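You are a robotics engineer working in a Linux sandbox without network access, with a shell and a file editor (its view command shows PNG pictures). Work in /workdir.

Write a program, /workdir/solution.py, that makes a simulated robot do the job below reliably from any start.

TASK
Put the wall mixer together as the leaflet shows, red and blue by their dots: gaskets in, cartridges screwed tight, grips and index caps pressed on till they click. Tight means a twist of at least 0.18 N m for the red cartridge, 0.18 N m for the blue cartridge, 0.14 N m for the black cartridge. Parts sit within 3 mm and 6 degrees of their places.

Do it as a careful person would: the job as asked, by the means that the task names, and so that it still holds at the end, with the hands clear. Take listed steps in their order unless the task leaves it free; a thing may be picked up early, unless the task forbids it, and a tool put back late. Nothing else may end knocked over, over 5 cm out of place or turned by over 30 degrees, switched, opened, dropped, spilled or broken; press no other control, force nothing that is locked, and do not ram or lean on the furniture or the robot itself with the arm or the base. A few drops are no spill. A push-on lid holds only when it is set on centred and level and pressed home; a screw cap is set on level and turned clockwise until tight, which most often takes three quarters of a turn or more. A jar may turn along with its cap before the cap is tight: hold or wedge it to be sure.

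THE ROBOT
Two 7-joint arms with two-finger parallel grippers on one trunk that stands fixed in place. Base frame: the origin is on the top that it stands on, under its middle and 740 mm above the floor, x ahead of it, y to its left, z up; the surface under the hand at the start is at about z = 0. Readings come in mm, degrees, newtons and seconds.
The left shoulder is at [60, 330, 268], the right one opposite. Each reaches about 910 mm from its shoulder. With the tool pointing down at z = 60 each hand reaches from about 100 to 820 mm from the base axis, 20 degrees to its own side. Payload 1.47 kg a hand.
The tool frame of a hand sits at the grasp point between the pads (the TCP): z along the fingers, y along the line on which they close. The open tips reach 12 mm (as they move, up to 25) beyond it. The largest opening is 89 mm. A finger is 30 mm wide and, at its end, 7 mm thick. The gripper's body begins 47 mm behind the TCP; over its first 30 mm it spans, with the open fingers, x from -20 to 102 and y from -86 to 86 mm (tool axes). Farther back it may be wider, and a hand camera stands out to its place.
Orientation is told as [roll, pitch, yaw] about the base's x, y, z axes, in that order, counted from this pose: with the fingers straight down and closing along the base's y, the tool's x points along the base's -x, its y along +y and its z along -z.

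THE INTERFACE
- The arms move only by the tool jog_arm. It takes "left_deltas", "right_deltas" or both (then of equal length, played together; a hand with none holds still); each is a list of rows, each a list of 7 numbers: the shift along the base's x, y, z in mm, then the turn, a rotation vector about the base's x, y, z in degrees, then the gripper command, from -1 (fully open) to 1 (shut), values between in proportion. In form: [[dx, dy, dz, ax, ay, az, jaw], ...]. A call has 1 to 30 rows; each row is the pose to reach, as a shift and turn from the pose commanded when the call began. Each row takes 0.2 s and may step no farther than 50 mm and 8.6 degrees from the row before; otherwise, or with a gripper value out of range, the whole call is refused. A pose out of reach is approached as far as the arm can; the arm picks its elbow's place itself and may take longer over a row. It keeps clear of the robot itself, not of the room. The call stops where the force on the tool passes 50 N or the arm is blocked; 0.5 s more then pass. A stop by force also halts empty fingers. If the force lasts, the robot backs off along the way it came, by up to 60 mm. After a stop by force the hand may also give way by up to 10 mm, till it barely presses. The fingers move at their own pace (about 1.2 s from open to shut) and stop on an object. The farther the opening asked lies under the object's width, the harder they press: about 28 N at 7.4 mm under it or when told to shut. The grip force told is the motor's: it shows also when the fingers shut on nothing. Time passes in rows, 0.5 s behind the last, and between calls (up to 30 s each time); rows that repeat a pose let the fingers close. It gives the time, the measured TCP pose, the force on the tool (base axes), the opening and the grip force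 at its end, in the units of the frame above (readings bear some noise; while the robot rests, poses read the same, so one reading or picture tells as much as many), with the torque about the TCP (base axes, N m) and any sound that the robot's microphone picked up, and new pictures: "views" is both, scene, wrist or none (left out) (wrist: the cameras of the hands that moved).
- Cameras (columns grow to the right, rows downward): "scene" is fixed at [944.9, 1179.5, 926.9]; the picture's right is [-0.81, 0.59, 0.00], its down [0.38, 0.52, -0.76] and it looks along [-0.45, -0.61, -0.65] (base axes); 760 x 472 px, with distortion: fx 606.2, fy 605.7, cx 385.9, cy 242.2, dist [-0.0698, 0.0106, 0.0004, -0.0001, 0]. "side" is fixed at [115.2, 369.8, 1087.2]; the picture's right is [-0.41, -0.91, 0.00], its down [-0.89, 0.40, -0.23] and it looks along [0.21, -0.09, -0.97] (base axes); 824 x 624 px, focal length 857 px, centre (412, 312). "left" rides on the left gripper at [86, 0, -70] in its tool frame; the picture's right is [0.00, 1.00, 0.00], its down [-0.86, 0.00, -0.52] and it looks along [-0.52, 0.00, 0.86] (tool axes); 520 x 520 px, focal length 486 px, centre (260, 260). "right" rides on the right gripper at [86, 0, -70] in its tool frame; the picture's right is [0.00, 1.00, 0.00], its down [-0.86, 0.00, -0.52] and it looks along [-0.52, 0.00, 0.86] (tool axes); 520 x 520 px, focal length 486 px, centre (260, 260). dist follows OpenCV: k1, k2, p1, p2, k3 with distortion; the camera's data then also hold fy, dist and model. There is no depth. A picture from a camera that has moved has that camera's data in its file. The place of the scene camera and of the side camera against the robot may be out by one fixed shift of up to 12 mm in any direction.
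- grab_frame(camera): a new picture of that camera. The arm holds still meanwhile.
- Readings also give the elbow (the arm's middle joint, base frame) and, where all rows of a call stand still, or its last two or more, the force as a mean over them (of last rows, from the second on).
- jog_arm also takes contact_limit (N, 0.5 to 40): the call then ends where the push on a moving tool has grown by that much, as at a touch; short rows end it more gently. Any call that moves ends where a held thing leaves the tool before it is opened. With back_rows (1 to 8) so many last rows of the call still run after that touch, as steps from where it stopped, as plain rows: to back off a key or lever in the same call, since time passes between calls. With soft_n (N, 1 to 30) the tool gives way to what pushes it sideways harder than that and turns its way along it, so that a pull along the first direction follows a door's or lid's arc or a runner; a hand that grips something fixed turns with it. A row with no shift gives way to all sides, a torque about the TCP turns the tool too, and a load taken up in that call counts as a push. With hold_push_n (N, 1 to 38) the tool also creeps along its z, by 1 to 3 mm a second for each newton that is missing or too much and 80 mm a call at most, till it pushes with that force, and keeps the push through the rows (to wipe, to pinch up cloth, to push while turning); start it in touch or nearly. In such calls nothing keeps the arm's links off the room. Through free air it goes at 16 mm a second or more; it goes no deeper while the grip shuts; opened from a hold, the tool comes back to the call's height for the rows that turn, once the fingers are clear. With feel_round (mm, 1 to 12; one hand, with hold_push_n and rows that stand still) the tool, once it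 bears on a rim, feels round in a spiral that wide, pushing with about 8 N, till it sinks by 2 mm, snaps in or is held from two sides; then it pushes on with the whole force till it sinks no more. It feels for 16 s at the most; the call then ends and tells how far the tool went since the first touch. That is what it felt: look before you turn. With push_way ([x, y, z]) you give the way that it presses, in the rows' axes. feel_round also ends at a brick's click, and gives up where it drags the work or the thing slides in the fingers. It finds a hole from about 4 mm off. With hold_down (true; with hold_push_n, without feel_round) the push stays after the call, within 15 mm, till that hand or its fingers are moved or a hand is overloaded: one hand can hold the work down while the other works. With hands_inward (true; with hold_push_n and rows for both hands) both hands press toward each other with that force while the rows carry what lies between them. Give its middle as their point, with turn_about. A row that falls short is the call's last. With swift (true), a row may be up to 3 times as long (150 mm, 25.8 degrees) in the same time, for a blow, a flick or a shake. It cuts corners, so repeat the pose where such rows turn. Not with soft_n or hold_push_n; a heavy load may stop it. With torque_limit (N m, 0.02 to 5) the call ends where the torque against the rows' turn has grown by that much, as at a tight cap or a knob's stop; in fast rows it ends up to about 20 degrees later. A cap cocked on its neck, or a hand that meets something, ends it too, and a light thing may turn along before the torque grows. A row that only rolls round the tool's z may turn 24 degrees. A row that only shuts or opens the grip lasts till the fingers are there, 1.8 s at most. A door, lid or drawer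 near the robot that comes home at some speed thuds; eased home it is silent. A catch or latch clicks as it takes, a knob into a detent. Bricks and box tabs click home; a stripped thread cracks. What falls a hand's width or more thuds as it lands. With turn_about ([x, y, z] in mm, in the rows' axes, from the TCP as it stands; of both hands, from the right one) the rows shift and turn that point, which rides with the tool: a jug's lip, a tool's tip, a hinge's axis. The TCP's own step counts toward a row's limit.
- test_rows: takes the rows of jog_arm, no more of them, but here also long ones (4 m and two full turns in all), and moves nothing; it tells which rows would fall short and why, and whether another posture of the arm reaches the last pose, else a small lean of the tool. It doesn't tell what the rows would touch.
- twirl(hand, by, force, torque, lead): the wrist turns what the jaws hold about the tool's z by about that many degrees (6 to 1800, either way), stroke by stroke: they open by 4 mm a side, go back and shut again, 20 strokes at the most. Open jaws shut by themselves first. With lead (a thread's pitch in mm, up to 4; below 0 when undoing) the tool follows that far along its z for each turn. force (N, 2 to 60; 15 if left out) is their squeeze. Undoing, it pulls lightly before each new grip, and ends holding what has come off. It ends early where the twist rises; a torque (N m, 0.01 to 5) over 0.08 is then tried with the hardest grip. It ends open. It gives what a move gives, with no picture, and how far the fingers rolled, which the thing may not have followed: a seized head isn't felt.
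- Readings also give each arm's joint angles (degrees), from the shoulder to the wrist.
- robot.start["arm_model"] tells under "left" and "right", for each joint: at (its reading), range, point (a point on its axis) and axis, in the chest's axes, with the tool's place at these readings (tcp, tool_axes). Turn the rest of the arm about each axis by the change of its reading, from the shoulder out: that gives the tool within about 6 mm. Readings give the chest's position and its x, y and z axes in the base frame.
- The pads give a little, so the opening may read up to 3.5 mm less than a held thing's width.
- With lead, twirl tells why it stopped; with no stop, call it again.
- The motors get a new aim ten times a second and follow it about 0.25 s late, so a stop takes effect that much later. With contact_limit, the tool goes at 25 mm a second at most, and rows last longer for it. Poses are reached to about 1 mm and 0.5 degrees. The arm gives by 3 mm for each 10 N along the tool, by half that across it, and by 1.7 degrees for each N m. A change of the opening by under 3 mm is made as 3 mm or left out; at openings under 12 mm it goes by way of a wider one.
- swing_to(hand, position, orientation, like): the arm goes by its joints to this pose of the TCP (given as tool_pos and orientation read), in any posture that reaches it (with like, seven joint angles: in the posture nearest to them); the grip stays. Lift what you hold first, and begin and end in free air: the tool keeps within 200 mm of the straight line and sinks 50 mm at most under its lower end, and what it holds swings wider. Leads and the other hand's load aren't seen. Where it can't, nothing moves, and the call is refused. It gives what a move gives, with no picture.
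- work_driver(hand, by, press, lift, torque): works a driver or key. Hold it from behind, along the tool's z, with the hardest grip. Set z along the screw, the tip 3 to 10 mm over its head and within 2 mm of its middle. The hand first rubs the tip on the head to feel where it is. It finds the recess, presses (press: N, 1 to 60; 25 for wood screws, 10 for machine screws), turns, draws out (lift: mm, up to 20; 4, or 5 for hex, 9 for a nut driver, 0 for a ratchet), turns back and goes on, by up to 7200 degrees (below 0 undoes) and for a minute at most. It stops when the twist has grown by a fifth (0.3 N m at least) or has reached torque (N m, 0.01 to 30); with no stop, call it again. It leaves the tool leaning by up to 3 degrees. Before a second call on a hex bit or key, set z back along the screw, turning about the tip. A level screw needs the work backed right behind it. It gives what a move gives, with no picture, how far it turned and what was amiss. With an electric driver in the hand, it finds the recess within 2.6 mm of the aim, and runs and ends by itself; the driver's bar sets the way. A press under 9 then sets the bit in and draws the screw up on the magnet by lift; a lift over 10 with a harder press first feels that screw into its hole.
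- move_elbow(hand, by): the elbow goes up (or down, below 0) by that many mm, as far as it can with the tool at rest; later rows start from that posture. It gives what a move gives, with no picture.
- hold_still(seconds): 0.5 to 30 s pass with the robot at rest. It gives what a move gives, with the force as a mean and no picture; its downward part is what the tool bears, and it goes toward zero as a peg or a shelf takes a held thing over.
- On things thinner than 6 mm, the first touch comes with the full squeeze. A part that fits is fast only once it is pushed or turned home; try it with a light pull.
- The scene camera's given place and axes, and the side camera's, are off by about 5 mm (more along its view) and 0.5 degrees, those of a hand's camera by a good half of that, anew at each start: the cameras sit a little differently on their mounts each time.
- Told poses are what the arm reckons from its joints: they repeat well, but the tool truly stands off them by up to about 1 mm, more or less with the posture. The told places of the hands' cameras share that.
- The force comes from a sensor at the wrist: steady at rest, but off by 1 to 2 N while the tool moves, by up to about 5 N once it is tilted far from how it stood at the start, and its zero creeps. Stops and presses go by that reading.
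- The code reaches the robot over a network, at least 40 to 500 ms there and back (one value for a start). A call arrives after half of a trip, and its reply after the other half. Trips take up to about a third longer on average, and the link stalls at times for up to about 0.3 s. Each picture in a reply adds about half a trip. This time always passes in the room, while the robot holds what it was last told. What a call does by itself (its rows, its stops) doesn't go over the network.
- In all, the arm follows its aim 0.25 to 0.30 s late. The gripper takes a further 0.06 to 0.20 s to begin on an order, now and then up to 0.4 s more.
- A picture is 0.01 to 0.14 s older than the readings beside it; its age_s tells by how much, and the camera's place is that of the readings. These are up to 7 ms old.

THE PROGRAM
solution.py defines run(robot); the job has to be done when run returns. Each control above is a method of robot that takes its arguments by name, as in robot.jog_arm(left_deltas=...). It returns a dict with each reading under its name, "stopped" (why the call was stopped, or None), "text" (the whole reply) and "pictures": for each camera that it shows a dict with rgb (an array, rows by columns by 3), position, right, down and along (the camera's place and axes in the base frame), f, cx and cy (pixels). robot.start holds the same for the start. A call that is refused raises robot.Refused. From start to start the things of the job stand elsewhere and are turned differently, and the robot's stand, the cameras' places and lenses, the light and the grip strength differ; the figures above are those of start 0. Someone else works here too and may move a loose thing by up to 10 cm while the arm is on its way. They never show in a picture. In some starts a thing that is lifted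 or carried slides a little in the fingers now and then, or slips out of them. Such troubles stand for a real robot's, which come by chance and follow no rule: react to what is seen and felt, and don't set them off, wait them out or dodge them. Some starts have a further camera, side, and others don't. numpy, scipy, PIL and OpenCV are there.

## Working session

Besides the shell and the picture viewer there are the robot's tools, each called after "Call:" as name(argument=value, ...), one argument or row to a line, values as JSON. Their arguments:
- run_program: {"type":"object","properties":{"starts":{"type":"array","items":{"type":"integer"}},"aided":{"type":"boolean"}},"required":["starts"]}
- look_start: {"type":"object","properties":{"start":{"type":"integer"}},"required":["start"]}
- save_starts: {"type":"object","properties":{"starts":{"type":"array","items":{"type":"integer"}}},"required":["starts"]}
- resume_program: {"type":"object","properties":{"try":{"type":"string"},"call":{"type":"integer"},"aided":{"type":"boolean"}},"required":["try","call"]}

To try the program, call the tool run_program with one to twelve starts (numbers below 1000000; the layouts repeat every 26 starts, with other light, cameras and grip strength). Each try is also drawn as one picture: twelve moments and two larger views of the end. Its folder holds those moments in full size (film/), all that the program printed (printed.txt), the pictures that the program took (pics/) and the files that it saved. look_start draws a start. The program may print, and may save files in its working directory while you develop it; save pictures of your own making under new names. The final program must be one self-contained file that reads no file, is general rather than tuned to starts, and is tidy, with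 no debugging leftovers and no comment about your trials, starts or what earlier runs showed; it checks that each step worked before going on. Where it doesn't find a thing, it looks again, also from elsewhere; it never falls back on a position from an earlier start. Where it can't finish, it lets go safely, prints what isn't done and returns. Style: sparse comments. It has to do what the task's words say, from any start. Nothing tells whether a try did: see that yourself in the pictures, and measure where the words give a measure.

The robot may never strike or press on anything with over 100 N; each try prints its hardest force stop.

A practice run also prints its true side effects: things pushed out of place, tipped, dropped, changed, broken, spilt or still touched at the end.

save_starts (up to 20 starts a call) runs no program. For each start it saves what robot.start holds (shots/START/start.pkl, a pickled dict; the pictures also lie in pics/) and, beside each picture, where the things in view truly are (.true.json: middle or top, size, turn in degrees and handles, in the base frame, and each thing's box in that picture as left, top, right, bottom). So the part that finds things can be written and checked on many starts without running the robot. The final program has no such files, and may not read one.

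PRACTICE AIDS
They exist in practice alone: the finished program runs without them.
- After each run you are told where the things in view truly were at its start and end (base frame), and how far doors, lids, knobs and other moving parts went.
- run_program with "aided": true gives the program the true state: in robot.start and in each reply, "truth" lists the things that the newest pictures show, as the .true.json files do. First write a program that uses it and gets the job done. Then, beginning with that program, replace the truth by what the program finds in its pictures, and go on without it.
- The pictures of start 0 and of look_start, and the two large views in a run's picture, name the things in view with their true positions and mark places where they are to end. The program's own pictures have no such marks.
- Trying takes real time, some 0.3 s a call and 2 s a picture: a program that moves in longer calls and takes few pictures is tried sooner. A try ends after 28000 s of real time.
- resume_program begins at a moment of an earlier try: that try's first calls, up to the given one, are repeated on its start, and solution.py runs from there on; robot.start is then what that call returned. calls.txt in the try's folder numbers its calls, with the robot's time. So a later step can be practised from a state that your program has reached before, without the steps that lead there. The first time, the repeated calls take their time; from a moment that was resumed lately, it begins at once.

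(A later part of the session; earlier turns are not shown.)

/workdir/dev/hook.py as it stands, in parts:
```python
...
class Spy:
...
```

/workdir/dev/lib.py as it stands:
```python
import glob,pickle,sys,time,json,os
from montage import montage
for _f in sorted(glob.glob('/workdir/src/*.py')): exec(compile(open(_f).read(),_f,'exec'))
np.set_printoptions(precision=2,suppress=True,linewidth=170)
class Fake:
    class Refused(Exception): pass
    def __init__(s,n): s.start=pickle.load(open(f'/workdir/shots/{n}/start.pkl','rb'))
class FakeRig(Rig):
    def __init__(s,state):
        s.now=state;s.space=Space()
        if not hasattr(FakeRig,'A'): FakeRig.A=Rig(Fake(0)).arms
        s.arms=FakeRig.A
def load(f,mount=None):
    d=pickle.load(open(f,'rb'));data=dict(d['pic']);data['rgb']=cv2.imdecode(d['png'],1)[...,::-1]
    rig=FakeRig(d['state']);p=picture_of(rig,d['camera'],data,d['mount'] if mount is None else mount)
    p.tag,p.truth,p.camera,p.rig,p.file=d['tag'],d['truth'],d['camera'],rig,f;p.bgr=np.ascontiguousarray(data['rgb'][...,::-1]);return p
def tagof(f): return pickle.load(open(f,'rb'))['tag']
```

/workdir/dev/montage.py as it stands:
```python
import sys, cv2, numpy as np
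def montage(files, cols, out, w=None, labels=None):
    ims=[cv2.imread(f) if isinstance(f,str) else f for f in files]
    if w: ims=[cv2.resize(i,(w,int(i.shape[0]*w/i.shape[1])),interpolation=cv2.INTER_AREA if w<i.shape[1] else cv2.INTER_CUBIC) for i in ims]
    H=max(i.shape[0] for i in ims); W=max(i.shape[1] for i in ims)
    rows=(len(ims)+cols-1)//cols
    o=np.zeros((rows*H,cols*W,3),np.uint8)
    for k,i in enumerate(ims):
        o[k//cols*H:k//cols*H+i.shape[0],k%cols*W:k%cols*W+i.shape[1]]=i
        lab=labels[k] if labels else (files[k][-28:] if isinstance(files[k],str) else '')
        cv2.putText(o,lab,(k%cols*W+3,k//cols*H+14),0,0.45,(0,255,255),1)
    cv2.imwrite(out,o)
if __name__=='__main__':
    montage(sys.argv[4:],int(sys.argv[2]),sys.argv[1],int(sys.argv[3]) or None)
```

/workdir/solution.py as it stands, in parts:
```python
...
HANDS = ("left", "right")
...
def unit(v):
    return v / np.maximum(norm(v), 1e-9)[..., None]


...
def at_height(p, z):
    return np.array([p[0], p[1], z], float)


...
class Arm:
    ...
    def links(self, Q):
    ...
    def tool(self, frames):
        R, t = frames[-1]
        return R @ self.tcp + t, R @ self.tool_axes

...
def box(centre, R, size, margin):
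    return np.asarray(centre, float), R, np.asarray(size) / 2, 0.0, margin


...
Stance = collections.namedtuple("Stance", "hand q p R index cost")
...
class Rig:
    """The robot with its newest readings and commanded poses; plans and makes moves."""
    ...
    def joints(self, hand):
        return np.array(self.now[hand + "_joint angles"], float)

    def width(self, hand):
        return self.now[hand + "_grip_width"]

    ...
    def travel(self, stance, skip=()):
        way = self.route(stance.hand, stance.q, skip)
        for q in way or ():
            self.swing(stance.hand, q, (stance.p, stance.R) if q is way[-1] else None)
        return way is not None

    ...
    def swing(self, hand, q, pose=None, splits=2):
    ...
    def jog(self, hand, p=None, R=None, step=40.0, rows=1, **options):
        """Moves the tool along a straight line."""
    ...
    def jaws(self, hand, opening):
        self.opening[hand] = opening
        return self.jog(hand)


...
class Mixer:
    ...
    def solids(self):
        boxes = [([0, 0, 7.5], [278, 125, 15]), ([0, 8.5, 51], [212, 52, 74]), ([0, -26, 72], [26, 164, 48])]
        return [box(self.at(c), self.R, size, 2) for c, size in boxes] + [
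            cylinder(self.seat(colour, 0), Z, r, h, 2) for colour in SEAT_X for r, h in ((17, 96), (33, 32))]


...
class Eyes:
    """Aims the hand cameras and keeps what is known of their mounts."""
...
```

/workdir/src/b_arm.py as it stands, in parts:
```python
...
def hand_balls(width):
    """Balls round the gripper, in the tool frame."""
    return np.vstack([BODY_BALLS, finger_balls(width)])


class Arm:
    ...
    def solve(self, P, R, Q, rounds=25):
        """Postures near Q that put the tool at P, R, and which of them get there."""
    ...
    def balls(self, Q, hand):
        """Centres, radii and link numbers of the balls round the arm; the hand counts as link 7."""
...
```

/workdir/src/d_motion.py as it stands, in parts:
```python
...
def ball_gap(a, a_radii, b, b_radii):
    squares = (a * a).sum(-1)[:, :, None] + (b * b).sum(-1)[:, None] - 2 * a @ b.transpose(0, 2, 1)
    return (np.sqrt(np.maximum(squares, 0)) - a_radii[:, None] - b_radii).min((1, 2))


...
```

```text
                                                                                                                                                                                                                                                                                                                                                                                                                                                                                                                                                                                                                                                                                                                                                                                                                                                                                                                                                                                                                                                                                                                                                                                                                                                                                                                                                                                                                                                   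                                                                                                                                                                                                                                                                                                                                                                                                                                                                                                                                                                                                                                                                                                                                                                                                                                                                                                                                                                                                                                                                                                                                               .

start 30: the program crashed; ended at 50 s after 34 calls; force stops 0; side effects: none; picture: runs/020_start30/film.png
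truly, at the start (base frame, mm): fibre gasket middle [312.0, 550.0, 20.0], turned -130.0 degrees; chrome sleeve middle [143.0, 145.0, 16.0], turned -170.0 degrees; fibre gasket middle [268.0, 496.0, 20.0], turned -130.0 degrees; chrome sleeve middle [280.0, 79.0, 16.0], turned 15.0 degrees; chrome sleeve middle [35.0, 223.0, 16.0], turned -52.0 degrees; red cartridge middle [446.0, 404.0, 13.0], turned 114.0 degrees; red banded grip middle [148.0, -108.0, 15.0], turned 86.0 degrees; red index cap middle [415.0, 659.0, 5.0], turned 147.0 degrees; blue cartridge middle [553.0, 524.0, 13.0], turned -56.0 degrees; blue banded grip middle [76.0, 53.0, 15.0], turned -133.0 degrees; blue index cap middle [722.0, 475.0, 5.0], turned -144.0 degrees; black cartridge middle [332.0, 488.0, 32.0], turned -96.0 degrees; black diverter grip middle [300.0, -50.0, 14.0], turned 119.0 degrees; wall mixer leaflet middle [589.0, 124.0, 133.0], turned -144.0 degrees; cartridge block middle [310.0, 506.0, 11.0], turned -130.0 degrees
truly, at the end (base frame, mm): fibre gasket middle [312.0, 550.0, 20.0], turned -130.0 degrees; chrome sleeve middle [143.0, 145.0, 16.0], turned -170.0 degrees; fibre gasket middle [268.0, 496.0, 20.0], turned -130.0 degrees; chrome sleeve middle [280.0, 79.0, 16.0], turned 15.0 degrees; chrome sleeve middle [35.0, 223.0, 16.0], turned -52.0 degrees; red cartridge middle [446.0, 404.0, 13.0], turned 114.0 degrees; red banded grip middle [148.0, -108.0, 15.0], turned 86.0 degrees; red index cap middle [415.0, 659.0, 5.0], turned 147.0 degrees; blue cartridge middle [553.0, 524.0, 13.0], turned -56.0 degrees; blue banded grip middle [76.0, 53.0, 15.0], turned -133.0 degrees; blue index cap middle [722.0, 475.0, 5.0], turned -144.0 degrees; black cartridge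 middle [332.0, 488.0, 32.0], turned -96.0 degrees; black diverter grip middle [300.0, -50.0, 14.0], turned 119.0 degrees; cartridge block middle [310.0, 506.0, 11.0], turned -130.0 degrees; wall mixer leaflet middle [589.0, 124.0, 133.0], turned -144.0 degrees
ntation.tolist(), like=q.tolist())
  File "solution.py", line 273, in call
    reply = getattr(self.robot, control)(**arguments)
  File "solution.py", line 642, in g
    try: r=f(**k)
           ~^^^^^
           ~~~~~~~~~~~~^^
Refused: it found no way there; nothing moved

During handling of the above exception, another exception occurred:

Traceback (most recent call last):
  File "solution.py", line 416, in swing
    reply = self.call("swing_to", hand=hand, position=p.tolist(), orientation=orientation.tolist(), like=q.tolist())
  File "solution.py", line 273, in call
    reply = getattr(self.robot, control)(**arguments)
  File "solution.py", line 642, in g
    try: r=f(**k)
           ~^^^^^
Refused: it found no way there; nothing moved

During handling of the above exception, another exception occurred:

Traceback (most recent call last):
  File "solution.py", line 686, in run
    if not eyes.look([main],m.at([*s,15]),d,0,m.yaw+y,skip=['mixer']): print('NOVIEW',s)
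           ~~~~~~~~~^^^^^^^^^^^^^^^^^^^^^^^^^^^^^^^^^^^^^^^^^^^^^^^^^
  File "solution.py", line 625, in look
    if rig.go_first(stances):
       ~~~~~~~~~~~~^^^^^^^^^
  File "solution.py", line 378, in go_first
    if self.travel(stance, skip):
       ~~~~~~~~~~~^^^^^^^^^^^^^^
  File "solution.py", line 371, in travel
    self.swing(stance.hand, q, (stance.p, stance.R) if q is way[-1] else None)
    ~~~~~~~~~~^^^^^^^^^^^^^^^^^^^^^^^^^^^^^^^^^^^^^^^^^^^^^^^^^^^^^^^^^^^^^^^^
  File "solution.py", line 421, in swing
    return self.swing(hand, q, pose, splits - 1)
           ~~~~~~~~~~^^^^^^^^^^^^^^^^^^^^^^^^^^^
  File "solution.py", line 421, in swing
    return self.swing(hand, q, pose, splits - 1)
           ~~~~~~~~~~^^^^^^^^^^^^^^^^^^^^^^^^^^^
  File "solution.py", line 419, in swing
    raise Failed(f"the arm cannot get there ({refusal})")
<run_path>.Failed: the arm cannot get there (it found no way there; nothing moved)

start 31: the program crashed; ended at 16 s after 12 calls; force stops 0; side effects: none; picture: runs/020_start31/film.png
truly, at the start (base frame, mm): fibre gasket middle [501.0, 575.0, 20.0], turned -126.0 degrees; chrome sleeve middle [268.0, 286.0, 16.0], turned -141.0 degrees; fibre gasket middle [461.0, 518.0, 20.0], turned -126.0 degrees; chrome sleeve middle [205.0, 20.0, 16.0], turned -133.0 degrees; chrome sleeve middle [204.0, 319.0, 16.0], turned 29.0 degrees; red cartridge middle [458.0, 399.0, 13.0], turned -66.0 degrees; red banded grip middle [200.0, -86.0, 15.0], turned -84.0 degrees; red index cap middle [638.0, 461.0, 5.0], turned 37.0 degrees; blue cartridge middle [600.0, 534.0, 14.0], turned 37.0 degrees; blue banded grip middle [307.0, 86.0, 15.0], turned -178.0 degrees; blue index cap middle [767.0, 457.0, 5.0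], turned 157.0 degrees; black cartridge middle [598.0, 358.0, 13.0], turned -170.0 degrees; black diverter grip middle [109.0, 45.0, 14.0], turned 150.0 degrees; wall mixer leaflet middle [570.0, 30.0, 133.0], turned -126.0 degrees; cartridge block middle [502.0, 532.0, 11.0], turned -126.0 degrees
truly, at the end (base frame, mm): fibre gasket middle [501.0, 575.0, 20.0], turned -126.0 degrees; chrome sleeve middle [268.0, 286.0, 16.0], turned -141.0 degrees; fibre gasket middle [461.0, 518.0, 20.0], turned -126.0 degrees; chrome sleeve middle [205.0, 20.0, 16.0], turned -133.0 degrees; chrome sleeve middle [204.0, 319.0, 16.0], turned 29.0 degrees; red cartridge middle [458.0, 399.0, 13.0], turned -66.0 degrees; red banded grip middle [200.0, -86.0, 15.0], turned -84.0 degrees; red index cap middle [638.0, 461.0, 5.0], turned 37.0 degrees; blue cartridge middle [600.0, 534.0, 14.0], turned 37.0 degrees; blue banded grip middle [307.0, 86.0, 15.0], turned -178.0 degrees; blue index cap middle [767.0, 457.0, 5.0], turned 157.0 degrees; black cartridge middle [598.0, 358.0, 13.0], turned -170.0 degrees; black diverter grip middle [109.0, 45.0, 14.0], turned 150.0 degrees; wall mixer leaflet middle [570.0, 30.0, 133.0], turned -126.0 degrees
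   1 jog_a l [341.3, 462.2, 420.1] [0, 0, 0] q [-51, -31, 16, 112, 8, 98, 145]  F [0.0, 0.6, -0.4] w 88.8 0.1  
   2 jog_a r [462.2, 21.1, 419.0] [0, 0, 0] q [34, 16, 9, 65, -2, 99, -138]  F [0.1, 0.0, 0.0] w 88.8 0.1  
   5 swing r [377.1, -119.3, 429.5] [5, 1, -77] q [33, -20, 1, 105, -1, 90, -69]  dq 1 F [0.2, 0.0, 0.3] w 88.8 0.0  
   7 swing r [260.3, -330.3, 560.2] [0, 0, 180] q [0, -32, 0, 86, 0, 125, 0]  dq 0 F [0.2, -0.1, 0.2] w 88.8 0.1  
   10 swing l [527.9, 143.2, 414.3] [0, 31, -160] q [34, -11, -2, 107, -27, 66, 59]  dq 2 F [0.9, 0.3, -0.1] w 88.8 0.1  
   pic 4 first
   12 swing l [626.1, 156.8, 414.2] [0, 31, 180] q [31, 0, -10, 97, -12, 53, 25]  dq 8 F [0.7, 0.7, -0.1] w 88.8 0.1  
   pic 5 first
   14 swing l [575.4, 256.9, 414.7] [0, 31, 180] q [11, -14, -1, 113, -7, 50, 13]  dq 0 F [0.7, 0.3, -0.1] w 88.8 0.0  
   pic 6 first
   16 swing l [577.0, 68.2, 415.0] [0, 31, 160] q [20, -3, 8, 102, -5, 51, 10]  dq 9 F [0.9, 0.2, -0.1] w 88.8 0.1  
   pic 7 first
Traceback (most recent call last):
  File "solution.py", line 671, in run
    print('MIXER',m.p,m.yaw);rig.fence_in(pts,m);rig.space.solids['mixer']=m.solids()
                  ^^^
AttributeError: 'NoneType' object has no attribute 'p'

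start 32: the program ran to its end; ended at 124 s after 79 calls; force stops 0; side effects: none; picture: runs/020_start32/film.png
truly, at the start (base frame, mm): fibre gasket middle [174.0, -103.0, 20.0], turned -123.0 degrees; chrome sleeve middle [111.0, -462.0, 16.0], turned 18.0 degrees; fibre gasket middle [135.0, -162.0, 20.0], turned -123.0 degrees; chrome sleeve middle [389.0, -689.0, 16.0], turned 138.0 degrees; chrome sleeve middle [160.0, -601.0, 16.0], turned 71.0 degrees; red cartridge middle [378.0, -203.0, 13.0], turned -104.0 degrees; red banded grip middle [250.0, -747.0, 15.0], turned -145.0 degrees; red index cap middle [311.0, 3.0, 5.0], turned -146.0 degrees; blue cartridge middle [441.0, 0.0, 13.0], turned 149.0 degrees; blue banded grip middle [319.0, -573.0, 15.0], turned -16.0 degrees; blue index cap middle [181.0, 46.0, 5.0], turned -117.0 degrees; black cartridge middle [334.0, -97.0, 13.0], turned -72.0 degrees; black diverter grip middle [197.0, -497.0, 14.0], turned -19.0 degrees; cartridge block middle [176.0, -147.0, 11.0], turned -123.0 degrees
truly, at the end (base frame, mm): fibre gasket middle [174.0, -103.0, 20.0], turned -123.0 degrees; chrome sleeve middle [111.0, -462.0, 16.0], turned 18.0 degrees; fibre gasket middle [135.0, -162.0, 20.0], turned -123.0 degrees; chrome sleeve middle [389.0, -689.0, 16.0], turned 138.0 degrees; chrome sleeve middle [160.0, -601.0, 16.0], turned 71.0 degrees; red cartridge middle [378.0, -203.0, 13.0], turned -104.0 degrees; red banded grip middle [250.0, -747.0, 15.0], turned -145.0 degrees; red index cap middle [311.0, 3.0, 5.0], turned -146.0 degrees; blue cartridge middle [441.0, 0.0, 13.0], turned 149.0 degrees; blue banded grip middle [319.0, -573.0, 15.0], turned -16.0 degrees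; blue index cap middle [181.0, 46.0, 5.0], turned -117.0 degrees; black cartridge middle [334.0, -97.0, 13.0], turned -72.0 degrees; black diverter grip middle [197.0, -497.0, 14.0], turned -19.0 degrees
                                                                                                                                                                                                                                                                                                                                                                                                                                                                                                                                                                                                                                                                                                                                                                                                                                                                                                                                                                                                                                                                                                                                                                                                                                                                                                                                                                                                                                                                                                                                                                                                                                                                                                                                                                                                                                                                                                                                                                                                                                                                                                                                                                                                                                                                                   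                                                                                                                                                                                                                                                                                                               .

start 33: the program ran to its end; ended at 132 s after 77 calls; force stops 0; side effects: none; picture: runs/020_start33/film.png
truly, at the start (base frame, mm): fibre gasket middle [487.0, 670.0, 20.0], turned -122.0 degrees; chrome sleeve middle [116.0, 476.0, 16.0], turned 130.0 degrees; fibre gasket middle [450.0, 611.0, 20.0], turned -122.0 degrees; chrome sleeve middle [189.0, 200.0, 16.0], turned -80.0 degrees; chrome sleeve middle [325.0, 448.0, 16.0], turned 43.0 degrees; red cartridge middle [484.0, 561.0, 32.0], turned -122.0 degrees; red banded grip middle [156.0, 123.0, 15.0], turned -153.0 degrees; red index cap middle [632.0, 737.0, 5.0], turned 153.0 degrees; blue cartridge middle [635.0, 549.0, 13.0], turned 136.0 degrees; blue banded grip middle [329.0, 155.0, 15.0], turned 11.0 degrees; blue index cap middle [673.0, 624.0, 5.0], turned 150.0 degrees; black cartridge middle [495.0, 433.0, 16.0], turned 8.0 degrees; black diverter grip middle [237.0, 89.0, 14.0], turned 71.0 degrees; wall mixer leaflet middle [621.0, 183.0, 133.0], turned -146.0 degrees
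truly, at the end (base frame, mm): fibre gasket middle [487.0, 670.0, 20.0], turned -122.0 degrees; chrome sleeve middle [116.0, 476.0, 16.0], turned 130.0 degrees; fibre gasket middle [450.0, 611.0, 20.0], turned -122.0 degrees; chrome sleeve middle [189.0, 200.0, 16.0], turned -80.0 degrees; chrome sleeve middle [325.0, 448.0, 16.0], turned 43.0 degrees; red cartridge middle [484.0, 561.0, 32.0], turned -122.0 degrees; red banded grip middle [156.0, 123.0, 15.0], turned -153.0 degrees; red index cap middle [632.0, 737.0, 5.0], turned 153.0 degrees; blue cartridge middle [635.0, 549.0, 13.0], turned 136.0 degrees; blue banded grip middle [329.0, 155.0, 15.0], turned 11.0 degrees; blue index cap middle [673.0, 624.0, 5.0], turned 150.0 degrees; black cartridge middle [495.0, 433.0, 16.0], turned 8.0 degrees; black diverter grip middle [237.0, 89.0, 14.0], turned 71.0 degrees
                                                                                                                                                                                                                                                                                                                                                                                                                                                                                                                                                                                                                                                                                                                                                                                                                                                                                                                                                                                                                                                                                                                                                                                                                                                                                                                                                                                                                                                                                                                                                                       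                                                                                                                                                                                                                                                                                                                                                                                                                                                                                                                                                                                                                                                                                                                                                                                                                                                                                                                                                                                                                           .

start 35: the program ran to its end; ended at 116 s after 80 calls; force stops 0; side effects: none; picture: runs/020_start35/film.png
truly, at the start (base frame, mm): fibre gasket middle [120.0, -135.0, 20.0], turned -100.0 degrees; chrome sleeve middle [81.0, -465.0, 16.0], turned 65.0 degrees; fibre gasket middle [107.0, -203.0, 20.0], turned -100.0 degrees; chrome sleeve middle [202.0, -481.0, 16.0], turned -33.0 degrees; chrome sleeve middle [351.0, -575.0, 16.0], turned 22.0 degrees; red cartridge middle [378.0, -261.0, 16.0], turned 21.0 degrees; red banded grip middle [401.0, -718.0, 15.0], turned 137.0 degrees; red index cap middle [24.0, -82.0, 5.0], turned 47.0 degrees; blue cartridge middle [295.0, -157.0, 13.0], turned -126.0 degrees; blue banded grip middle [238.0, -557.0, 15.0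], turned -140.0 degrees; blue index cap middle [238.0, -1.0, 5.0], turned 65.0 degrees; black cartridge middle [360.0, -154.0, 13.0], turned 98.0 degrees; black diverter grip middle [216.0, -635.0, 14.0], turned -121.0 degrees; cartridge block middle [139.0, -174.0, 11.0], turned -100.0 degrees
truly, at the end (base frame, mm): fibre gasket middle [120.0, -135.0, 20.0], turned -100.0 degrees; chrome sleeve middle [81.0, -465.0, 16.0], turned 65.0 degrees; fibre gasket middle [107.0, -203.0, 20.0], turned -100.0 degrees; chrome sleeve middle [202.0, -481.0, 16.0], turned -33.0 degrees; chrome sleeve middle [351.0, -575.0, 16.0], turned 22.0 degrees; red cartridge middle [378.0, -261.0, 16.0], turned 21.0 degrees; red banded grip middle [401.0, -718.0, 15.0], turned 137.0 degrees; red index cap middle [24.0, -82.0, 5.0], turned 47.0 degrees; blue cartridge middle [295.0, -157.0, 13.0], turned -126.0 degrees; blue banded grip middle [279.0, -574.0, 15.0], turned -140.0 degrees; blue index cap middle [238.0, -1.0, 5.0], turned 65.0 degrees; black cartridge middle [360.0, -154.0, 13.0], turned 98.0 degrees; black diverter grip middle [216.0, -635.0, 14.0], turned -121.0 degrees; wall mixer leaflet middle [556.0, -487.0, 133.0], turned -90.0 degrees
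                                                                                                                                                                                                                                                                                                                                                                                                                                                                                                                                                                                                                                                                                                                                                                                                                                                                                                                                                                                                                                                                                                                                                                                                                                                                                                                                                                                                                                                                                                                                                                                                                                                                                                                                                                                                                                                                                                                                                                                                                                                                                                                                                                                                                                                                                                                                                                                                                                                                                                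                                                                                                  .

start 36: the program crashed; ended at 63 s after 35 calls; force stops 0; side effects: none; picture: runs/020_start36/film.png
truly, at the start (base frame, mm): fibre gasket middle [428.0, 586.0, 20.0], turned -152.0 degrees; chrome sleeve middle [238.0, 388.0, 16.0], turned 179.0 degrees; fibre gasket middle [367.0, 553.0, 20.0], turned -152.0 degrees; chrome sleeve middle [194.0, 107.0, 16.0], turned 46.0 degrees; chrome sleeve middle [102.0, -25.0, 16.0], turned -162.0 degrees; red cartridge middle [371.0, 493.0, 32.0], turned -152.0 degrees; red banded grip middle [191.0, -86.0, 15.0], turned 10.0 degrees; red index cap middle [472.0, 733.0, 5.0], turned 39.0 degrees; blue cartridge middle [614.0, 510.0, 13.0], turned 41.0 degrees; blue banded grip middle [130.0, 143.0, 15.0], turned -96.0 degrees; blue index cap middle [553.0, 630.0, 5.0], turned 132.0 degrees; black cartridge middle [454.0, 340.0, 13.0], turned 96.0 degrees; black diverter grip middle [265.0, -28.0, 14.0], turned -72.0 degrees; wall mixer leaflet middle [553.0, 121.0, 133.0], turned -121.0 degrees; cartridge block middle [410.0, 547.0, 11.0], turned -152.0 degrees
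truly, at the end (base frame, mm): fibre gasket middle [428.0, 586.0, 20.0], turned -152.0 degrees; chrome sleeve middle [238.0, 388.0, 16.0], turned 179.0 degrees; fibre gasket middle [367.0, 553.0, 20.0], turned -152.0 degrees; chrome sleeve middle [194.0, 107.0, 16.0], turned 46.0 degrees; chrome sleeve middle [102.0, -25.0, 16.0], turned -162.0 degrees; red cartridge middle [371.0, 493.0, 32.0], turned -152.0 degrees; red banded grip middle [191.0, -86.0, 15.0], turned 10.0 degrees; red index cap middle [472.0, 733.0, 5.0], turned 39.0 degrees; blue cartridge middle [614.0, 510.0, 13.0], turned 41.0 degrees; blue banded grip middle [130.0, 143.0, 15.0], turned -96.0 degrees; blue index cap middle [553.0, 630.0, 5.0], turned 132.0 degrees; black cartridge middle [454.0, 340.0, 13.0], turned 96.0 degrees; black diverter grip middle [265.0, -28.0, 14.0], turned -72.0 degrees; wall mixer leaflet middle [553.0, 121.0, 133.0], turned -121.0 degrees; cartridge block middle [410.0, 547.0, 11.0], turned -152.0 degrees
ntation.tolist(), like=q.tolist())
  File "solution.py", line 273, in call
    reply = getattr(self.robot, control)(**arguments)
  File "solution.py", line 642, in g
    try: r=f(**k)
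           ~^^^^^
           ~~~~~~~~~~~~^^
Refused: it found no way there; nothing moved

During handling of the above exception, another exception occurred:

Traceback (most recent call last):
  File "solution.py", line 416, in swing
    reply = self.call("swing_to", hand=hand, position=p.tolist(), orientation=orientation.tolist(), like=q.tolist())
  File "solution.py", line 273, in call
    reply = getattr(self.robot, control)(**arguments)
  File "solution.py", line 642, in g
    try: r=f(**k)
           ~^^^^^
Refused: it found no way there; nothing moved

During handling of the above exception, another exception occurred:

Traceback (most recent call last):
  File "solution.py", line 686, in run
    if not eyes.look([main],m.at([*s,15]),d,0,m.yaw+y,skip=['mixer']): print('NOVIEW',s)
           ~~~~~~~~~^^^^^^^^^^^^^^^^^^^^^^^^^^^^^^^^^^^^^^^^^^^^^^^^^
  File "solution.py", line 625, in look
    if rig.go_first(stances):
       ~~~~~~~~~~~~^^^^^^^^^
  File "solution.py", line 378, in go_first
    if self.travel(stance, skip):
       ~~~~~~~~~~~^^^^^^^^^^^^^^
  File "solution.py", line 371, in travel
    self.swing(stance.hand, q, (stance.p, stance.R) if q is way[-1] else None)
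    ~~~~~~~~~~^^^^^^^^^^^^^^^^^^^^^^^^^^^^^^^^^^^^^^^^^^^^^^^^^^^^^^^^^^^^^^^^
  File "solution.py", line 421, in swing
    return self.swing(hand, q, pose, splits - 1)
           ~~~~~~~~~~^^^^^^^^^^^^^^^^^^^^^^^^^^^
  File "solution.py", line 421, in swing
    return self.swing(hand, q, pose, splits - 1)
           ~~~~~~~~~~^^^^^^^^^^^^^^^^^^^^^^^^^^^
  File "solution.py", line 419, in swing
    raise Failed(f"the arm cannot get there ({refusal})")
<run_path>.Failed: the arm cannot get there (it found no way there; nothing moved)

start 38: the program ran to its end; ended at 129 s after 77 calls; force stops 0; side effects: none; picture: runs/020_start38/film.png
truly, at the start (base frame, mm): fibre gasket middle [492.0, 580.0, 20.0], turned -158.0 degrees; chrome sleeve middle [248.0, 349.0, 16.0], turned -34.0 degrees; fibre gasket middle [427.0, 554.0, 20.0], turned -158.0 degrees; chrome sleeve middle [226.0, 179.0, 16.0], turned 3.0 degrees; chrome sleeve middle [193.0, 273.0, 16.0], turned -122.0 degrees; red cartridge middle [590.0, 371.0, 13.0], turned -85.0 degrees; red banded grip middle [138.0, 86.0, 15.0], turned 128.0 degrees; red index cap middle [562.0, 665.0, 5.0], turned -47.0 degrees; blue cartridge middle [536.0, 539.0, 32.0], turned -141.0 degrees; blue banded grip middle [253.0, 62.0, 15.0], turned -107.0 degrees; blue index cap middle [637.0, 465.0, 5.0], turned -57.0 degrees; black cartridge middle [480.0, 516.0, 32.0], turned -124.0 degrees; black diverter grip middle [209.0, -2.0, 14.0], turned 15.0 degrees; cartridge block middle [469.0, 543.0, 11.0], turned -158.0 degrees; wall mixer leaflet middle [512.0, 40.0, 133.0], turned -145.0 degrees
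truly, at the end (base frame, mm): fibre gasket middle [492.0, 580.0, 20.0], turned -158.0 degrees; chrome sleeve middle [248.0, 349.0, 16.0], turned -34.0 degrees; fibre gasket middle [427.0, 554.0, 20.0], turned -158.0 degrees; chrome sleeve middle [226.0, 179.0, 16.0], turned 3.0 degrees; chrome sleeve middle [193.0, 273.0, 16.0], turned -122.0 degrees; red cartridge middle [590.0, 371.0, 13.0], turned -85.0 degrees; red banded grip middle [138.0, 86.0, 15.0], turned 128.0 degrees; red index cap middle [562.0, 665.0, 5.0], turned -47.0 degrees; blue cartridge middle [536.0, 539.0, 32.0], turned -141.0 degrees; blue banded grip middle [253.0, 62.0, 15.0], turned -107.0 degrees; blue index cap middle [637.0, 465.0, 5.0], turned -57.0 degrees; black cartridge middle [480.0, 516.0, 32.0], turned -124.0 degrees; black diverter grip middle [209.0, -2.0, 14.0], turned 15.0 degrees; wall mixer leaflet middle [512.0, 40.0, 133.0], turned -145.0 degrees
                                                                                                                                                                                                                                                                                                                                                                                                                                                                                                                                                                                                                                                                                                                                                                                                                                                                                                                                                                                                                                                                                                                                                                                                                                                                                                                                                                                                                                                                                              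                                                                                                                                                                                                                                                                                                                                                                                                                                                                                                                                                                                                                                                                                                                                                                                                                                                                                                                                                                                                                                                                                                    .

start 39: the program ran to its end; ended at 117 s after 78 calls; force stops 0; side effects: none; picture: runs/020_start39/film.png
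truly, at the start (base frame, mm): fibre gasket middle [99.0, -123.0, 20.0], turned -64.0 degrees; chrome sleeve middle [182.0, -396.0, 16.0], turned 70.0 degrees; fibre gasket middle [130.0, -186.0, 20.0], turned -64.0 degrees; chrome sleeve middle [77.0, -466.0, 16.0], turned 85.0 degrees; chrome sleeve middle [87.0, -651.0, 16.0], turned 49.0 degrees; red cartridge middle [319.0, -172.0, 13.0], turned 37.0 degrees; red banded grip middle [246.0, -706.0, 15.0], turned 108.0 degrees; red index cap middle [249.0, 4.0, 5.0], turned 113.0 degrees; blue cartridge middle [269.0, -83.0, 13.0], turned 113.0 degrees; blue banded grip middle [194.0, -582.0, 15.0], turned -141.0 degrees; blue index cap middle [452.0, -19.0, 5.0], turned 13.0 degrees; black cartridge middle [184.0, -67.0, 13.0], turned 85.0 degrees; black diverter grip middle [357.0, -576.0, 14.0], turned 157.0 degrees; cartridge block middle [138.0, -144.0, 11.0], turned -64.0 degrees; wall mixer leaflet middle [533.0, -383.0, 133.0], turned -93.0 degrees
truly, at the end (base frame, mm): fibre gasket middle [99.0, -123.0, 20.0], turned -64.0 degrees; chrome sleeve middle [182.0, -396.0, 16.0], turned 70.0 degrees; fibre gasket middle [130.0, -186.0, 20.0], turned -64.0 degrees; chrome sleeve middle [77.0, -466.0, 16.0], turned 85.0 degrees; chrome sleeve middle [87.0, -651.0, 16.0], turned 49.0 degrees; red cartridge middle [319.0, -172.0, 13.0], turned 37.0 degrees; red banded grip middle [246.0, -706.0, 15.0], turned 108.0 degrees; red index cap middle [249.0, 4.0, 5.0], turned 113.0 degrees; blue cartridge middle [269.0, -83.0, 13.0], turned 113.0 degrees; blue banded grip middle [194.0, -582.0, 15.0], turned -141.0 degrees; blue index cap middle [452.0, -19.0, 5.0], turned 13.0 degrees; black cartridge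 middle [184.0, -67.0, 13.0], turned 85.0 degrees; black diverter grip middle [357.0, -576.0, 14.0], turned 157.0 degrees; wall mixer leaflet middle [533.0, -383.0, 133.0], turned -93.0 degrees
                                                                                                                                                                                                                                                                                                                                                                                                                                                                                                                                                                                                                                                                                                                                                                                                                                                                                                                                                                                                                                                                                                                                                                                                                                                                                                                                                                                                                                                                                                                                                                                                                                                                                                                                                                                                                                                                                                                                                                                                                                                                                                                                                                                                                                                                                              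                                                                                                                                                                                                                                                                                                    .

start 40: the program ran to its end; ended at 120 s after 79 calls; force stops 0; side effects: none; picture: runs/020_start40/film.png
truly, at the start (base frame, mm): fibre gasket middle [528.0, 614.0, 20.0], turned -149.0 degrees; chrome sleeve middle [351.0, 417.0, 16.0], turned -25.0 degrees; fibre gasket middle [468.0, 578.0, 20.0], turned -149.0 degrees; chrome sleeve middle [211.0, 121.0, 16.0], turned 176.0 degrees; chrome sleeve middle [311.0, 29.0, 16.0], turned -110.0 degrees; red cartridge middle [577.0, 307.0, 13.0], turned 163.0 degrees; red banded grip middle [281.0, -70.0, 15.0], turned -4.0 degrees; red index cap middle [768.0, 652.0, 5.0], turned -24.0 degrees; blue cartridge middle [751.0, 418.0, 13.0], turned -41.0 degrees; blue banded grip middle [263.0, 197.0, 15.0], turned 145.0 degrees; blue index cap middle [697.0, 394.0, 5.0], turned 127.0 degrees; black cartridge middle [634.0, 498.0, 13.0], turned -36.0 degrees; black diverter grip middle [127.0, 238.0, 14.0], turned 70.0 degrees; wall mixer leaflet middle [641.0, 110.0, 133.0], turned -138.0 degrees; cartridge block middle [511.0, 573.0, 11.0], turned -149.0 degrees
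truly, at the end (base frame, mm): fibre gasket middle [528.0, 614.0, 20.0], turned -149.0 degrees; chrome sleeve middle [351.0, 417.0, 16.0], turned -25.0 degrees; fibre gasket middle [468.0, 578.0, 20.0], turned -149.0 degrees; chrome sleeve middle [211.0, 121.0, 16.0], turned 176.0 degrees; chrome sleeve middle [311.0, 29.0, 16.0], turned -110.0 degrees; red cartridge middle [577.0, 307.0, 13.0], turned 163.0 degrees; red banded grip middle [281.0, -70.0, 15.0], turned -4.0 degrees; red index cap middle [768.0, 652.0, 5.0], turned -24.0 degrees; blue cartridge middle [751.0, 418.0, 13.0], turned -41.0 degrees; blue banded grip middle [263.0, 197.0, 15.0], turned 145.0 degrees; blue index cap middle [697.0, 394.0, 5.0], turned 127.0 degrees; black cartridge middle [634.0, 498.0, 13.0], turned -36.0 degrees; black diverter grip middle [219.0, 215.0, 14.0], turned 82.0 degrees; wall mixer leaflet middle [641.0, 110.0, 133.0], turned -138.0 degrees
                                                                                                                                                                                                                                                                                                                                                                                                                                                                                                                                                                                                                                                                                                                                                                                                                                                                                                                                                                                                                                                                                                                                                                                                                                                                                                                                                                                                                                                                                             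                                                                                                                                                                                                                                                                                                                                                                                                                                                                                                                                                                                                                                                                                                                                                                                                                                                                                                                                                                                                                                                                                                     .
```

```bash
cd /workdir; grep -H "REFUSED\|NOVIEW\|stopped\|Error" runs/020_*/printed.txt | cut -c1-220; grep -h -o "dq [0-9]*" runs/020_*/printed.txt | cut -d' ' -f2 | sort -n | uniq -c | tr '\n' ';' | tr -s ' '
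```

```text
runs/020_start30/printed.txt:   !! REFUSED swing_to it found no way there; nothing moved {'position': [208.0, 213.0, 125.0], 'like': [-1.0, -75.0, 44.0, 174.0, 43.0, 79.0, 143.0]}
runs/020_start30/printed.txt:   !! REFUSED swing_to it found no way there; nothing moved {'position': [208.0, 213.0, 125.0], 'like': [-1.0, -75.0, 44.0, 174.0, 43.0, 79.0, 143.0]}
runs/020_start30/printed.txt:   !! REFUSED swing_to it found no way there; nothing moved {'position': [208.0, 213.0, 125.0], 'like': [-1.0, -75.0, 44.0, 174.0, 43.0, 79.0, 143.0]}
runs/020_start30/printed.txt:    if not eyes.look([main],m.at([*s,15]),d,0,m.yaw+y,skip=['mixer']): print('NOVIEW',s)
runs/020_start31/printed.txt:AttributeError: 'NoneType' object has no attribute 'p'
runs/020_start36/printed.txt:   !! REFUSED swing_to it found no way there; nothing moved {'position': [214.0, 219.0, 124.0], 'like': [-4.0, -74.0, 44.0, 174.0, 43.0, 78.0, 140.0]}
runs/020_start36/printed.txt:   !! REFUSED swing_to it found no way there; nothing moved {'position': [214.0, 219.0, 124.0], 'like': [-4.0, -74.0, 44.0, 174.0, 43.0, 78.0, 140.0]}
runs/020_start36/printed.txt:   !! REFUSED swing_to it found no way there; nothing moved {'position': [214.0, 219.0, 124.0], 'like': [-4.0, -74.0, 44.0, 174.0, 43.0, 78.0, 140.0]}
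runs/020_start36/printed.txt:    if not eyes.look([main],m.at([*s,15]),d,0,m.yaw+y,skip=['mixer']): print('NOVIEW',s)
 87 0; 146 1; 72 2; 44 3; 20 4; 11 5; 5 6; 3 7; 6 8; 2 9; 2 10; 4 12; 2 13; 1 20;
```

```bash
cd /workdir && cat > dev/e13.py <<'E'
import re
def run(robot):
    robot=Spy(robot);rig=Rig(robot);eyes=Eyes(rig);h='right';arm=rig.arms[h];rng=np.random.default_rng(0);out=[]
    for g in HANDS: rig.jog(g,at_height(rig.aim[g][0],420))
    rig.swing('left',np.array([0., -20, 0, 100, 0, 100, 0]))
    rig.space.solids['x']=[box([400,-330,130],np.eye(3),[480,1000,280],5)];rig.space.floor=40
    def test(d,w,n=30):
        c=np.r_[d,w]
        r=robot.r.test_rows(right_deltas=[(c*(i+1)/n).tolist()+[rig.opening[h]/-44.5+1] for i in range(n)]);out.append((rig.joints(h),c,rig.width(h),r['text']))
    rig.jaws(h,45)
    for q in([-100,-30,0,155,0,55,0],[-100,-35,0,160,0,55,150],[-100,-35,0,160,0,55,-90],[-60,-60,-50,165,-45,70,100],[-140,-60,50,165,45,70,140],[-100,-25,0,155,0,80,0],[-50,-20,-45,145,150,-55,140],[-50,-25,-40,150,155,-55,0],[-150,-25,40,150,-155,-55,80],[-100,-5,0,160,0,-5,0]):
        q=np.array(q,float);(p,),(R,)=arm.tool(arm.links(q[None]))
        try:
            if not rig.travel(Stance(h,q,p,R,0,0)): print('noway',q,p);continue
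        except Failed: continue
        inward=unit(at_height(arm.shoulder-p,0))
        for k in range(12):
            test(180*unit(inward+rng.normal(size=3)*.5*(k>0)),rng.normal(size=3)*12*(k>0))
    pickle.dump(out,open('x_tests.pkl','wb'))
E
cat src/*.py dev/hook.py dev/e13.py > solution.py
```

```text
(no output)
```

Call:
run_program(
  starts=[35],
  aided=true,
)

```text
start 35: the program ran to its end; ended at 68 s after 137 calls; force stops 0; side effects: none; picture: runs/021_start35/film.png
truly, at the start (base frame, mm): fibre gasket middle [120.0, -135.0, 20.0], turned -100.0 degrees; chrome sleeve middle [81.0, -465.0, 16.0], turned 65.0 degrees; fibre gasket middle [107.0, -203.0, 20.0], turned -100.0 degrees; chrome sleeve middle [202.0, -481.0, 16.0], turned -33.0 degrees; chrome sleeve middle [351.0, -575.0, 16.0], turned 22.0 degrees; red cartridge middle [378.0, -261.0, 16.0], turned 21.0 degrees; red banded grip middle [401.0, -718.0, 15.0], turned 137.0 degrees; red index cap middle [24.0, -82.0, 5.0], turned 47.0 degrees; blue cartridge middle [295.0, -157.0, 13.0], turned -126.0 degrees; blue banded grip middle [238.0, -557.0, 15.0], turned -140.0 degrees; blue index cap middle [238.0, -1.0, 5.0], turned 65.0 degrees; black cartridge middle [360.0, -154.0, 13.0], turned 98.0 degrees; black diverter grip middle [216.0, -635.0, 14.0], turned -121.0 degrees; cartridge block middle [139.0, -174.0, 11.0], turned -100.0 degrees
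truly, at the end (base frame, mm): fibre gasket middle [120.0, -135.0, 20.0], turned -100.0 degrees; chrome sleeve middle [81.0, -465.0, 16.0], turned 65.0 degrees; fibre gasket middle [107.0, -203.0, 20.0], turned -100.0 degrees; chrome sleeve middle [202.0, -481.0, 16.0], turned -33.0 degrees; chrome sleeve middle [351.0, -575.0, 16.0], turned 22.0 degrees; red cartridge middle [378.0, -261.0, 16.0], turned 21.0 degrees; red banded grip middle [401.0, -718.0, 15.0], turned 137.0 degrees; red index cap middle [24.0, -82.0, 5.0], turned 47.0 degrees; blue cartridge middle [295.0, -157.0, 13.0], turned -126.0 degrees; blue banded grip middle [238.0, -557.0, 15.0], turned -140.0 degrees; blue index cap middle [238.0, -1.0, 5.0], turned 65.0 degrees; black cartridge middle [360.0, -154.0, 13.0], turned 98.0 degrees; black diverter grip middle [216.0, -635.0, 14.0], turned -121.0 degrees
   1 jog_a l [318.7, -31.7, 419.2] [0, 0, 0] q [49, -4, 6, 90, 0, 94, -126]  F [0.1, -0.1, 0.1] w 88.9 0.1  
   2 jog_a r [68.2, -729.9, 419.3] [0, 0, 0] q [-78, -13, -9, 99, -2, 94, 93]  F [-0.2, 0.0, -0.1] w 88.9 0.1  
   6 swing l [409.1, 330.3, 450.1] [0, 0, 180] q [2, -20, -1, 100, 0, 100, 0]  dq 2 F [0.0, 0.2, 0.0] w 88.9 0.1  
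   7 jog_a r [68.1, -730.0, 419.4] [0, 0, 0] q [-78, -13, -9, 99, -2, 94, 93]  F [-0.2, -0.1, -0.1] w 45.4 0.0  
   10 swing r [7.8, -624.9, 168.1] [0, 0, 80] q [-98, -30, -2, 155, -1, 55, 1]  dq 2 F [0.1, 0.0, 0.0] w 45.4 0.0  
   14 swing r [12.5, -601.0, 157.9] [0, 0, -70] q [-100, -35, 0, 160, 0, 55, 150]  dq 0 F [-0.2, 0.0, -0.1] w 45.4 0.0  
   20 swing r [12.6, -601.4, 158.0] [0, 0, 170] q [-96, -35, -4, 160, -2, 55, -88]  dq 4 F [-0.1, 0.1, 0.0] w 45.4 0.1  
   26 swing r [-18.0, -559.2, 132.6] [0, 0, 8] q [-60, -60, -50, 165, -45, 70, 100]  dq 0 F [0.2, 0.0, 0.2] w 45.4 0.2  
   28 swing r [-24.7, -577.5, 222.9] [0, 0, 8] q [-54, -61, -41, 151, -36, 84, 100]  dq 2 F [0.1, 0.0, -0.2] w 45.4 0.1  
   30 swing r [54.3, -571.8, 132.3] [0, 0, -88] q [-138, -58, 48, 165, 43, 68, 142]  dq 2 F [0.0, 0.0, -0.3] w 45.4 0.1  
   35 swing r [28.9, -505.5, 143.1] [0, -30, 80] q [-98, -25, -2, 155, -1, 80, 1]  dq 2 F [0.1, 0.0, -0.2] w 45.4 0.1  
   42 swing r [-50.8, -534.1, 160.1] [4, -10, 145] q [-50, -20, -45, 145, 150, -55, 140]  dq 0 F [0.0, 0.0, 0.0] w 45.4 0.0  
   46 swing r [-6.6, -511.9, 153.0] [-4, 4, -72] q [-48, -26, -41, 150, 154, -55, 1]  dq 2 F [0.0, 0.1, 0.0] w 45.4 0.0  
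   58 swing r [60.3, -630.1, 370.1] [-3, 4, 151] q [-156, -8, 55, 99, -169, -88, 106]  dq 5 F [0.0, 0.0, -0.3] w 45.4 0.1  
   60 swing r [60.5, -522.8, 153.1] [-3, 4, 151] q [-151, -26, 40, 150, -154, -55, 79]  dq 1 F [-0.2, 0.2, 0.2] w 45.4 0.0  
   62 swing r [60.5, -630.2, 370.2] [-3, 4, 152] q [-161, -9, 58, 99, -167, -88, 104]  dq 1 F [-0.1, 0.0, -0.1] w 45.4 0.2  
   66 swing r [-14.3, -753.7, 110.5] [0, 30, 80] q [-100, -5, -1, 160, -5, -5, 4]  dq 5 F [0.4, 0.2, 0.4] w 45.4 0.1
```

```bash
cd /workdir && cat > tmp/b.py <<'E'
from lib import *
import re
rig=Rig(Fake(9));a=rig.arms['right'];last=None
for q,c,w,t in pickle.load(open('runs/021_start35/x_tests.pkl','rb')):
    m=re.search(r'\(row (\d+): ([^;]*); short by ([\d.]+)',t)
    if last is None or (q!=last).any(): print('---',q.round());last=q;cnt=0
    cnt+=1
    if cnt>6: continue
    k=int(m[1]) if m else 30
    Q=q[None];(p0,),(R0,)=a.tool(a.links(Q));a.low-=5;a.high+=5
    for i in range(1,k+1): f=(i-.5)/30;Q,ok=a.solve(p0+c[:3]*f,Rotation.from_rotvec(f*c[3:],degrees=True).as_matrix()@R0,Q)
    a.low+=5;a.high-=5
    C,r,l=a.balls(Q,hand_balls(w));G={(i,j):ball_gap(C[:,l==i],r[l==i],C[:,l==j],r[l==j])[0] for i in range(4,8) for j in range(0,i-1) if (i,j) not in((7,5),(5,3),(6,4))}
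    b=sorted(G,key=G.get)[:2]
    print(k,m and m[2][-22:],Q[0].round().astype(int).tolist(),[(x,round(G[x])) for x in b])
E
./py tmp/b.py
```

```text
--- [-98. -30.  -2. 155.  -1.  55.   1.]
30  meet the robot's body [-99, -89, -1, 177, -1, 92, 1] [((7, 1), 12), ((7, 0), 30)]
24 (1 is at the shoulder) [-144, -114, 43, 180, 57, 111, -39] [((5, 1), -4), ((5, 2), 2)]
30 None [-115, -35, -31, 171, -10, 40, -29] [((4, 2), 36), ((5, 2), 74)]
30 None [-97, -59, -4, 169, 1, 87, -3] [((4, 2), 37), ((7, 1), 43)]
26 (1 is at the shoulder) [-137, -115, 50, 180, 60, 111, -36] [((5, 1), -11), ((5, 2), -8)]
30 None [-112, -64, -12, 172, -17, 76, -16] [((4, 2), 35), ((5, 2), 70)]
--- [-100.  -35.    0.  160.    0.   55.  150.]
22  meet the robot's body [-100, -80, 0, 177, 0, 83, 150] [((7, 1), 14), ((7, 0), 20)]
21  meet the robot's body [-106, -86, -4, 178, 1, 83, 152] [((7, 1), 12), ((7, 0), 15)]
30 None [-107, -55, -16, 161, -14, 91, 118] [((4, 2), 40), ((7, 1), 43)]
20  meet the robot's body [-77, -94, -31, 180, -34, 88, 165] [((4, 2), 31), ((7, 0), 40)]
14  meet the robot's body [-92, -57, -6, 180, -9, 47, 155] [((4, 2), 31), ((6, 1), 44)]
30 None [-101, -87, -10, 161, 2, 93, 140] [((4, 2), 40), ((7, 1), 40)]
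--- [-96. -35.  -4. 160.  -2.  55. -88.]
23  meet the robot's body [-98, -82, -2, 178, -2, 85, -88] [((7, 0), 17), ((4, 2), 32)]
23 (1 is at the shoulder) [-64, -115, -56, 180, -58, 110, -39] [((4, 2), 31), ((7, 0), 33)]
15 (1 is at the shoulder) [-47, -115, -61, 180, -72, 106, -38] [((4, 2), 31), ((6, 1), 44)]
30 None [-105, -68, -3, 153, -4, 94, -79] [((4, 2), 40), ((7, 1), 56)]
30 None [-80, -75, 18, 166, 7, 91, -70] [((7, 1), 18), ((7, 2), 22)]
30 None [-95, -37, -17, 180, 10, 54, -101] [((4, 2), 31), ((7, 0), 34)]
--- [-60. -60. -50. 165. -45.  70. 100.]
21  meet the robot's body [-65, -111, -39, 180, -40, 111, 107] [((7, 0), 10), ((7, 1), 19)]
25  meet the robot's body [-64, -97, -47, 180, -50, 114, 109] [((7, 0), 23), ((7, 1), 30)]
12 (1 is at the shoulder) [-61, -115, -68, 180, -76, 111, 103] [((4, 2), 31), ((6, 1), 44)]
30 None [-70, -68, -114, 157, -58, 55, 67] [((4, 2), 40), ((5, 2), 112)]
30 None [-40, -69, 5, 169, -14, 92, 132] [((7, 0), 25), ((7, 1), 26)]
14  meet the robot's body [-73, -109, -49, 180, -53, 102, 98] [((4, 2), 31), ((6, 1), 44)]
--- [-138.  -58.   48.  165.   43.   68.  142.]
12  meet the robot's body [-127, -79, 39, 176, 38, 82, 144] [((7, 0), 17), ((7, 1), 17)]
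28  meet the robot's body [-157, -76, 23, 180, 24, 90, 102] [((7, 0), 21), ((7, 2), 24)]
8  meet the robot's body [-119, -88, 41, 179, 46, 79, 149] [((4, 2), 9), ((5, 1), 11)]
14  meet the robot's body [-130, -79, 36, 175, 35, 85, 143] [((7, 1), 9), ((7, 0), 10)]
28  meet the robot's body [-123, -81, 33, 159, 40, 103, 161] [((7, 2), -3), ((7, 1), 22)]
15  meet the robot's body [-136, -80, 25, 177, 32, 84, 131] [((7, 0), 14), ((7, 1), 23)]
--- [-98. -25.  -2. 155.  -1.  80.   1.]
16  meet the robot's body [-98, -51, -2, 170, -1, 91, 1] [((7, 0), 18), ((7, 1), 30)]
17  meet the robot's body [-96, -33, 1, 171, 2, 77, 7] [((7, 0), 19), ((4, 2), 36)]
17  meet the robot's body [-91, -55, 5, 176, 1, 85, 7] [((7, 0), 20), ((4, 2), 33)]
16  meet the robot's body [-102, -59, -7, 177, -2, 84, -6] [((7, 0), 20), ((7, 1), 32)]
19  meet the robot's body [-107, -40, -14, 175, -11, 73, -15] [((7, 0), 24), ((4, 2), 34)]
18  meet the robot's body [-89, -54, 7, 172, 9, 87, 12] [((7, 0), 18), ((7, 1), 34)]
--- [-50. -20. -45. 145. 150. -55. 140.]
16  meet the robot's body [-56, -38, -25, 162, 152, -62, 154] [((7, 0), 15), ((7, 1), 34)]
19  meet the robot's body [-47, -35, -21, 155, 155, -74, 146] [((7, 1), 9), ((7, 0), 27)]
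17  meet the robot's body [-54, -33, -20, 163, 153, -58, 161] [((7, 0), 15), ((7, 1), 33)]
19  meet the robot's body [-58, -44, -22, 158, 157, -70, 156] [((7, 1), 10), ((7, 0), 15)]
26  meet the robot's body [-72, -43, -47, 159, 150, -70, 142] [((7, 0), 6), ((7, 1), 21)]
23  meet the robot's body [-67, -52, -35, 156, 150, -78, 135] [((7, 1), 19), ((7, 0), 36)]
--- [-48. -26. -41. 150. 154. -55.   1.]
10  meet the robot's body [-53, -37, -29, 160, 155, -60, 9] [((7, 1), 16), ((7, 0), 21)]
11  meet the robot's body [-55, -34, -24, 164, 153, -56, 18] [((7, 0), 7), ((7, 1), 13)]
10  meet the robot's body [-51, -31, -28, 161, 156, -53, 15] [((7, 0), 8), ((7, 1), 17)]
11  meet the robot's body [-55, -42, -22, 161, 152, -66, 12] [((7, 1), 18), ((7, 0), 38)]
13  meet the robot's body [-53, -44, -31, 161, 155, -66, -1] [((7, 0), 23), ((7, 1), 26)]
12  meet the robot's body [-49, -27, -39, 159, 159, -49, 9] [((7, 0), 7), ((7, 1), 28)]
--- [-151.  -26.   40.  150. -154.  -55.   79.]
12  meet the robot's body [-146, -40, 26, 162, -156, -60, 70] [((7, 2), -16), ((7, 1), -4)]
11  meet the robot's body [-146, -37, 20, 163, -156, -59, 62] [((7, 2), -8), ((7, 1), 1)]
13  meet the robot's body [-150, -33, 24, 166, -155, -49, 67] [((7, 2), -10), ((7, 1), -6)]
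13  meet the robot's body [-143, -37, 16, 171, -149, -52, 56] [((7, 1), -24), ((7, 2), -24)]
17 (1 is at the shoulder) [-174, -10, 56, 145, -174, -56, 82] [((7, 2), 36), ((4, 2), 40)]
13  meet the robot's body [-144, -39, 28, 167, -153, -53, 69] [((7, 2), -26), ((7, 1), -15)]
--- [-100.   -5.   -1.  160.   -5.   -5.    4.]
23  meet the robot's body [-83, -43, -42, 180, -73, 16, 45] [((4, 2), 31), ((6, 1), 44)]
28  meet the robot's body [-56, -75, -55, 180, -78, 43, 53] [((4, 2), 31), ((6, 1), 44)]
30 None [-91, -83, -57, 180, -39, 36, -12] [((4, 2), 31), ((6, 1), 44)]
30  meet the robot's body [-170, -19, 36, 180, -77, -27, 46] [((6, 2), 8), ((4, 2), 12)]
13 (1 is at the shoulder) [-174, -5, 82, 164, 1, -6, 6] [((4, 2), 14), ((5, 2), 21)]
29  meet the robot's body [-122, 49, 34, 180, 27, -94, -25] [((5, 0), -38), ((6, 0), -13)]
```

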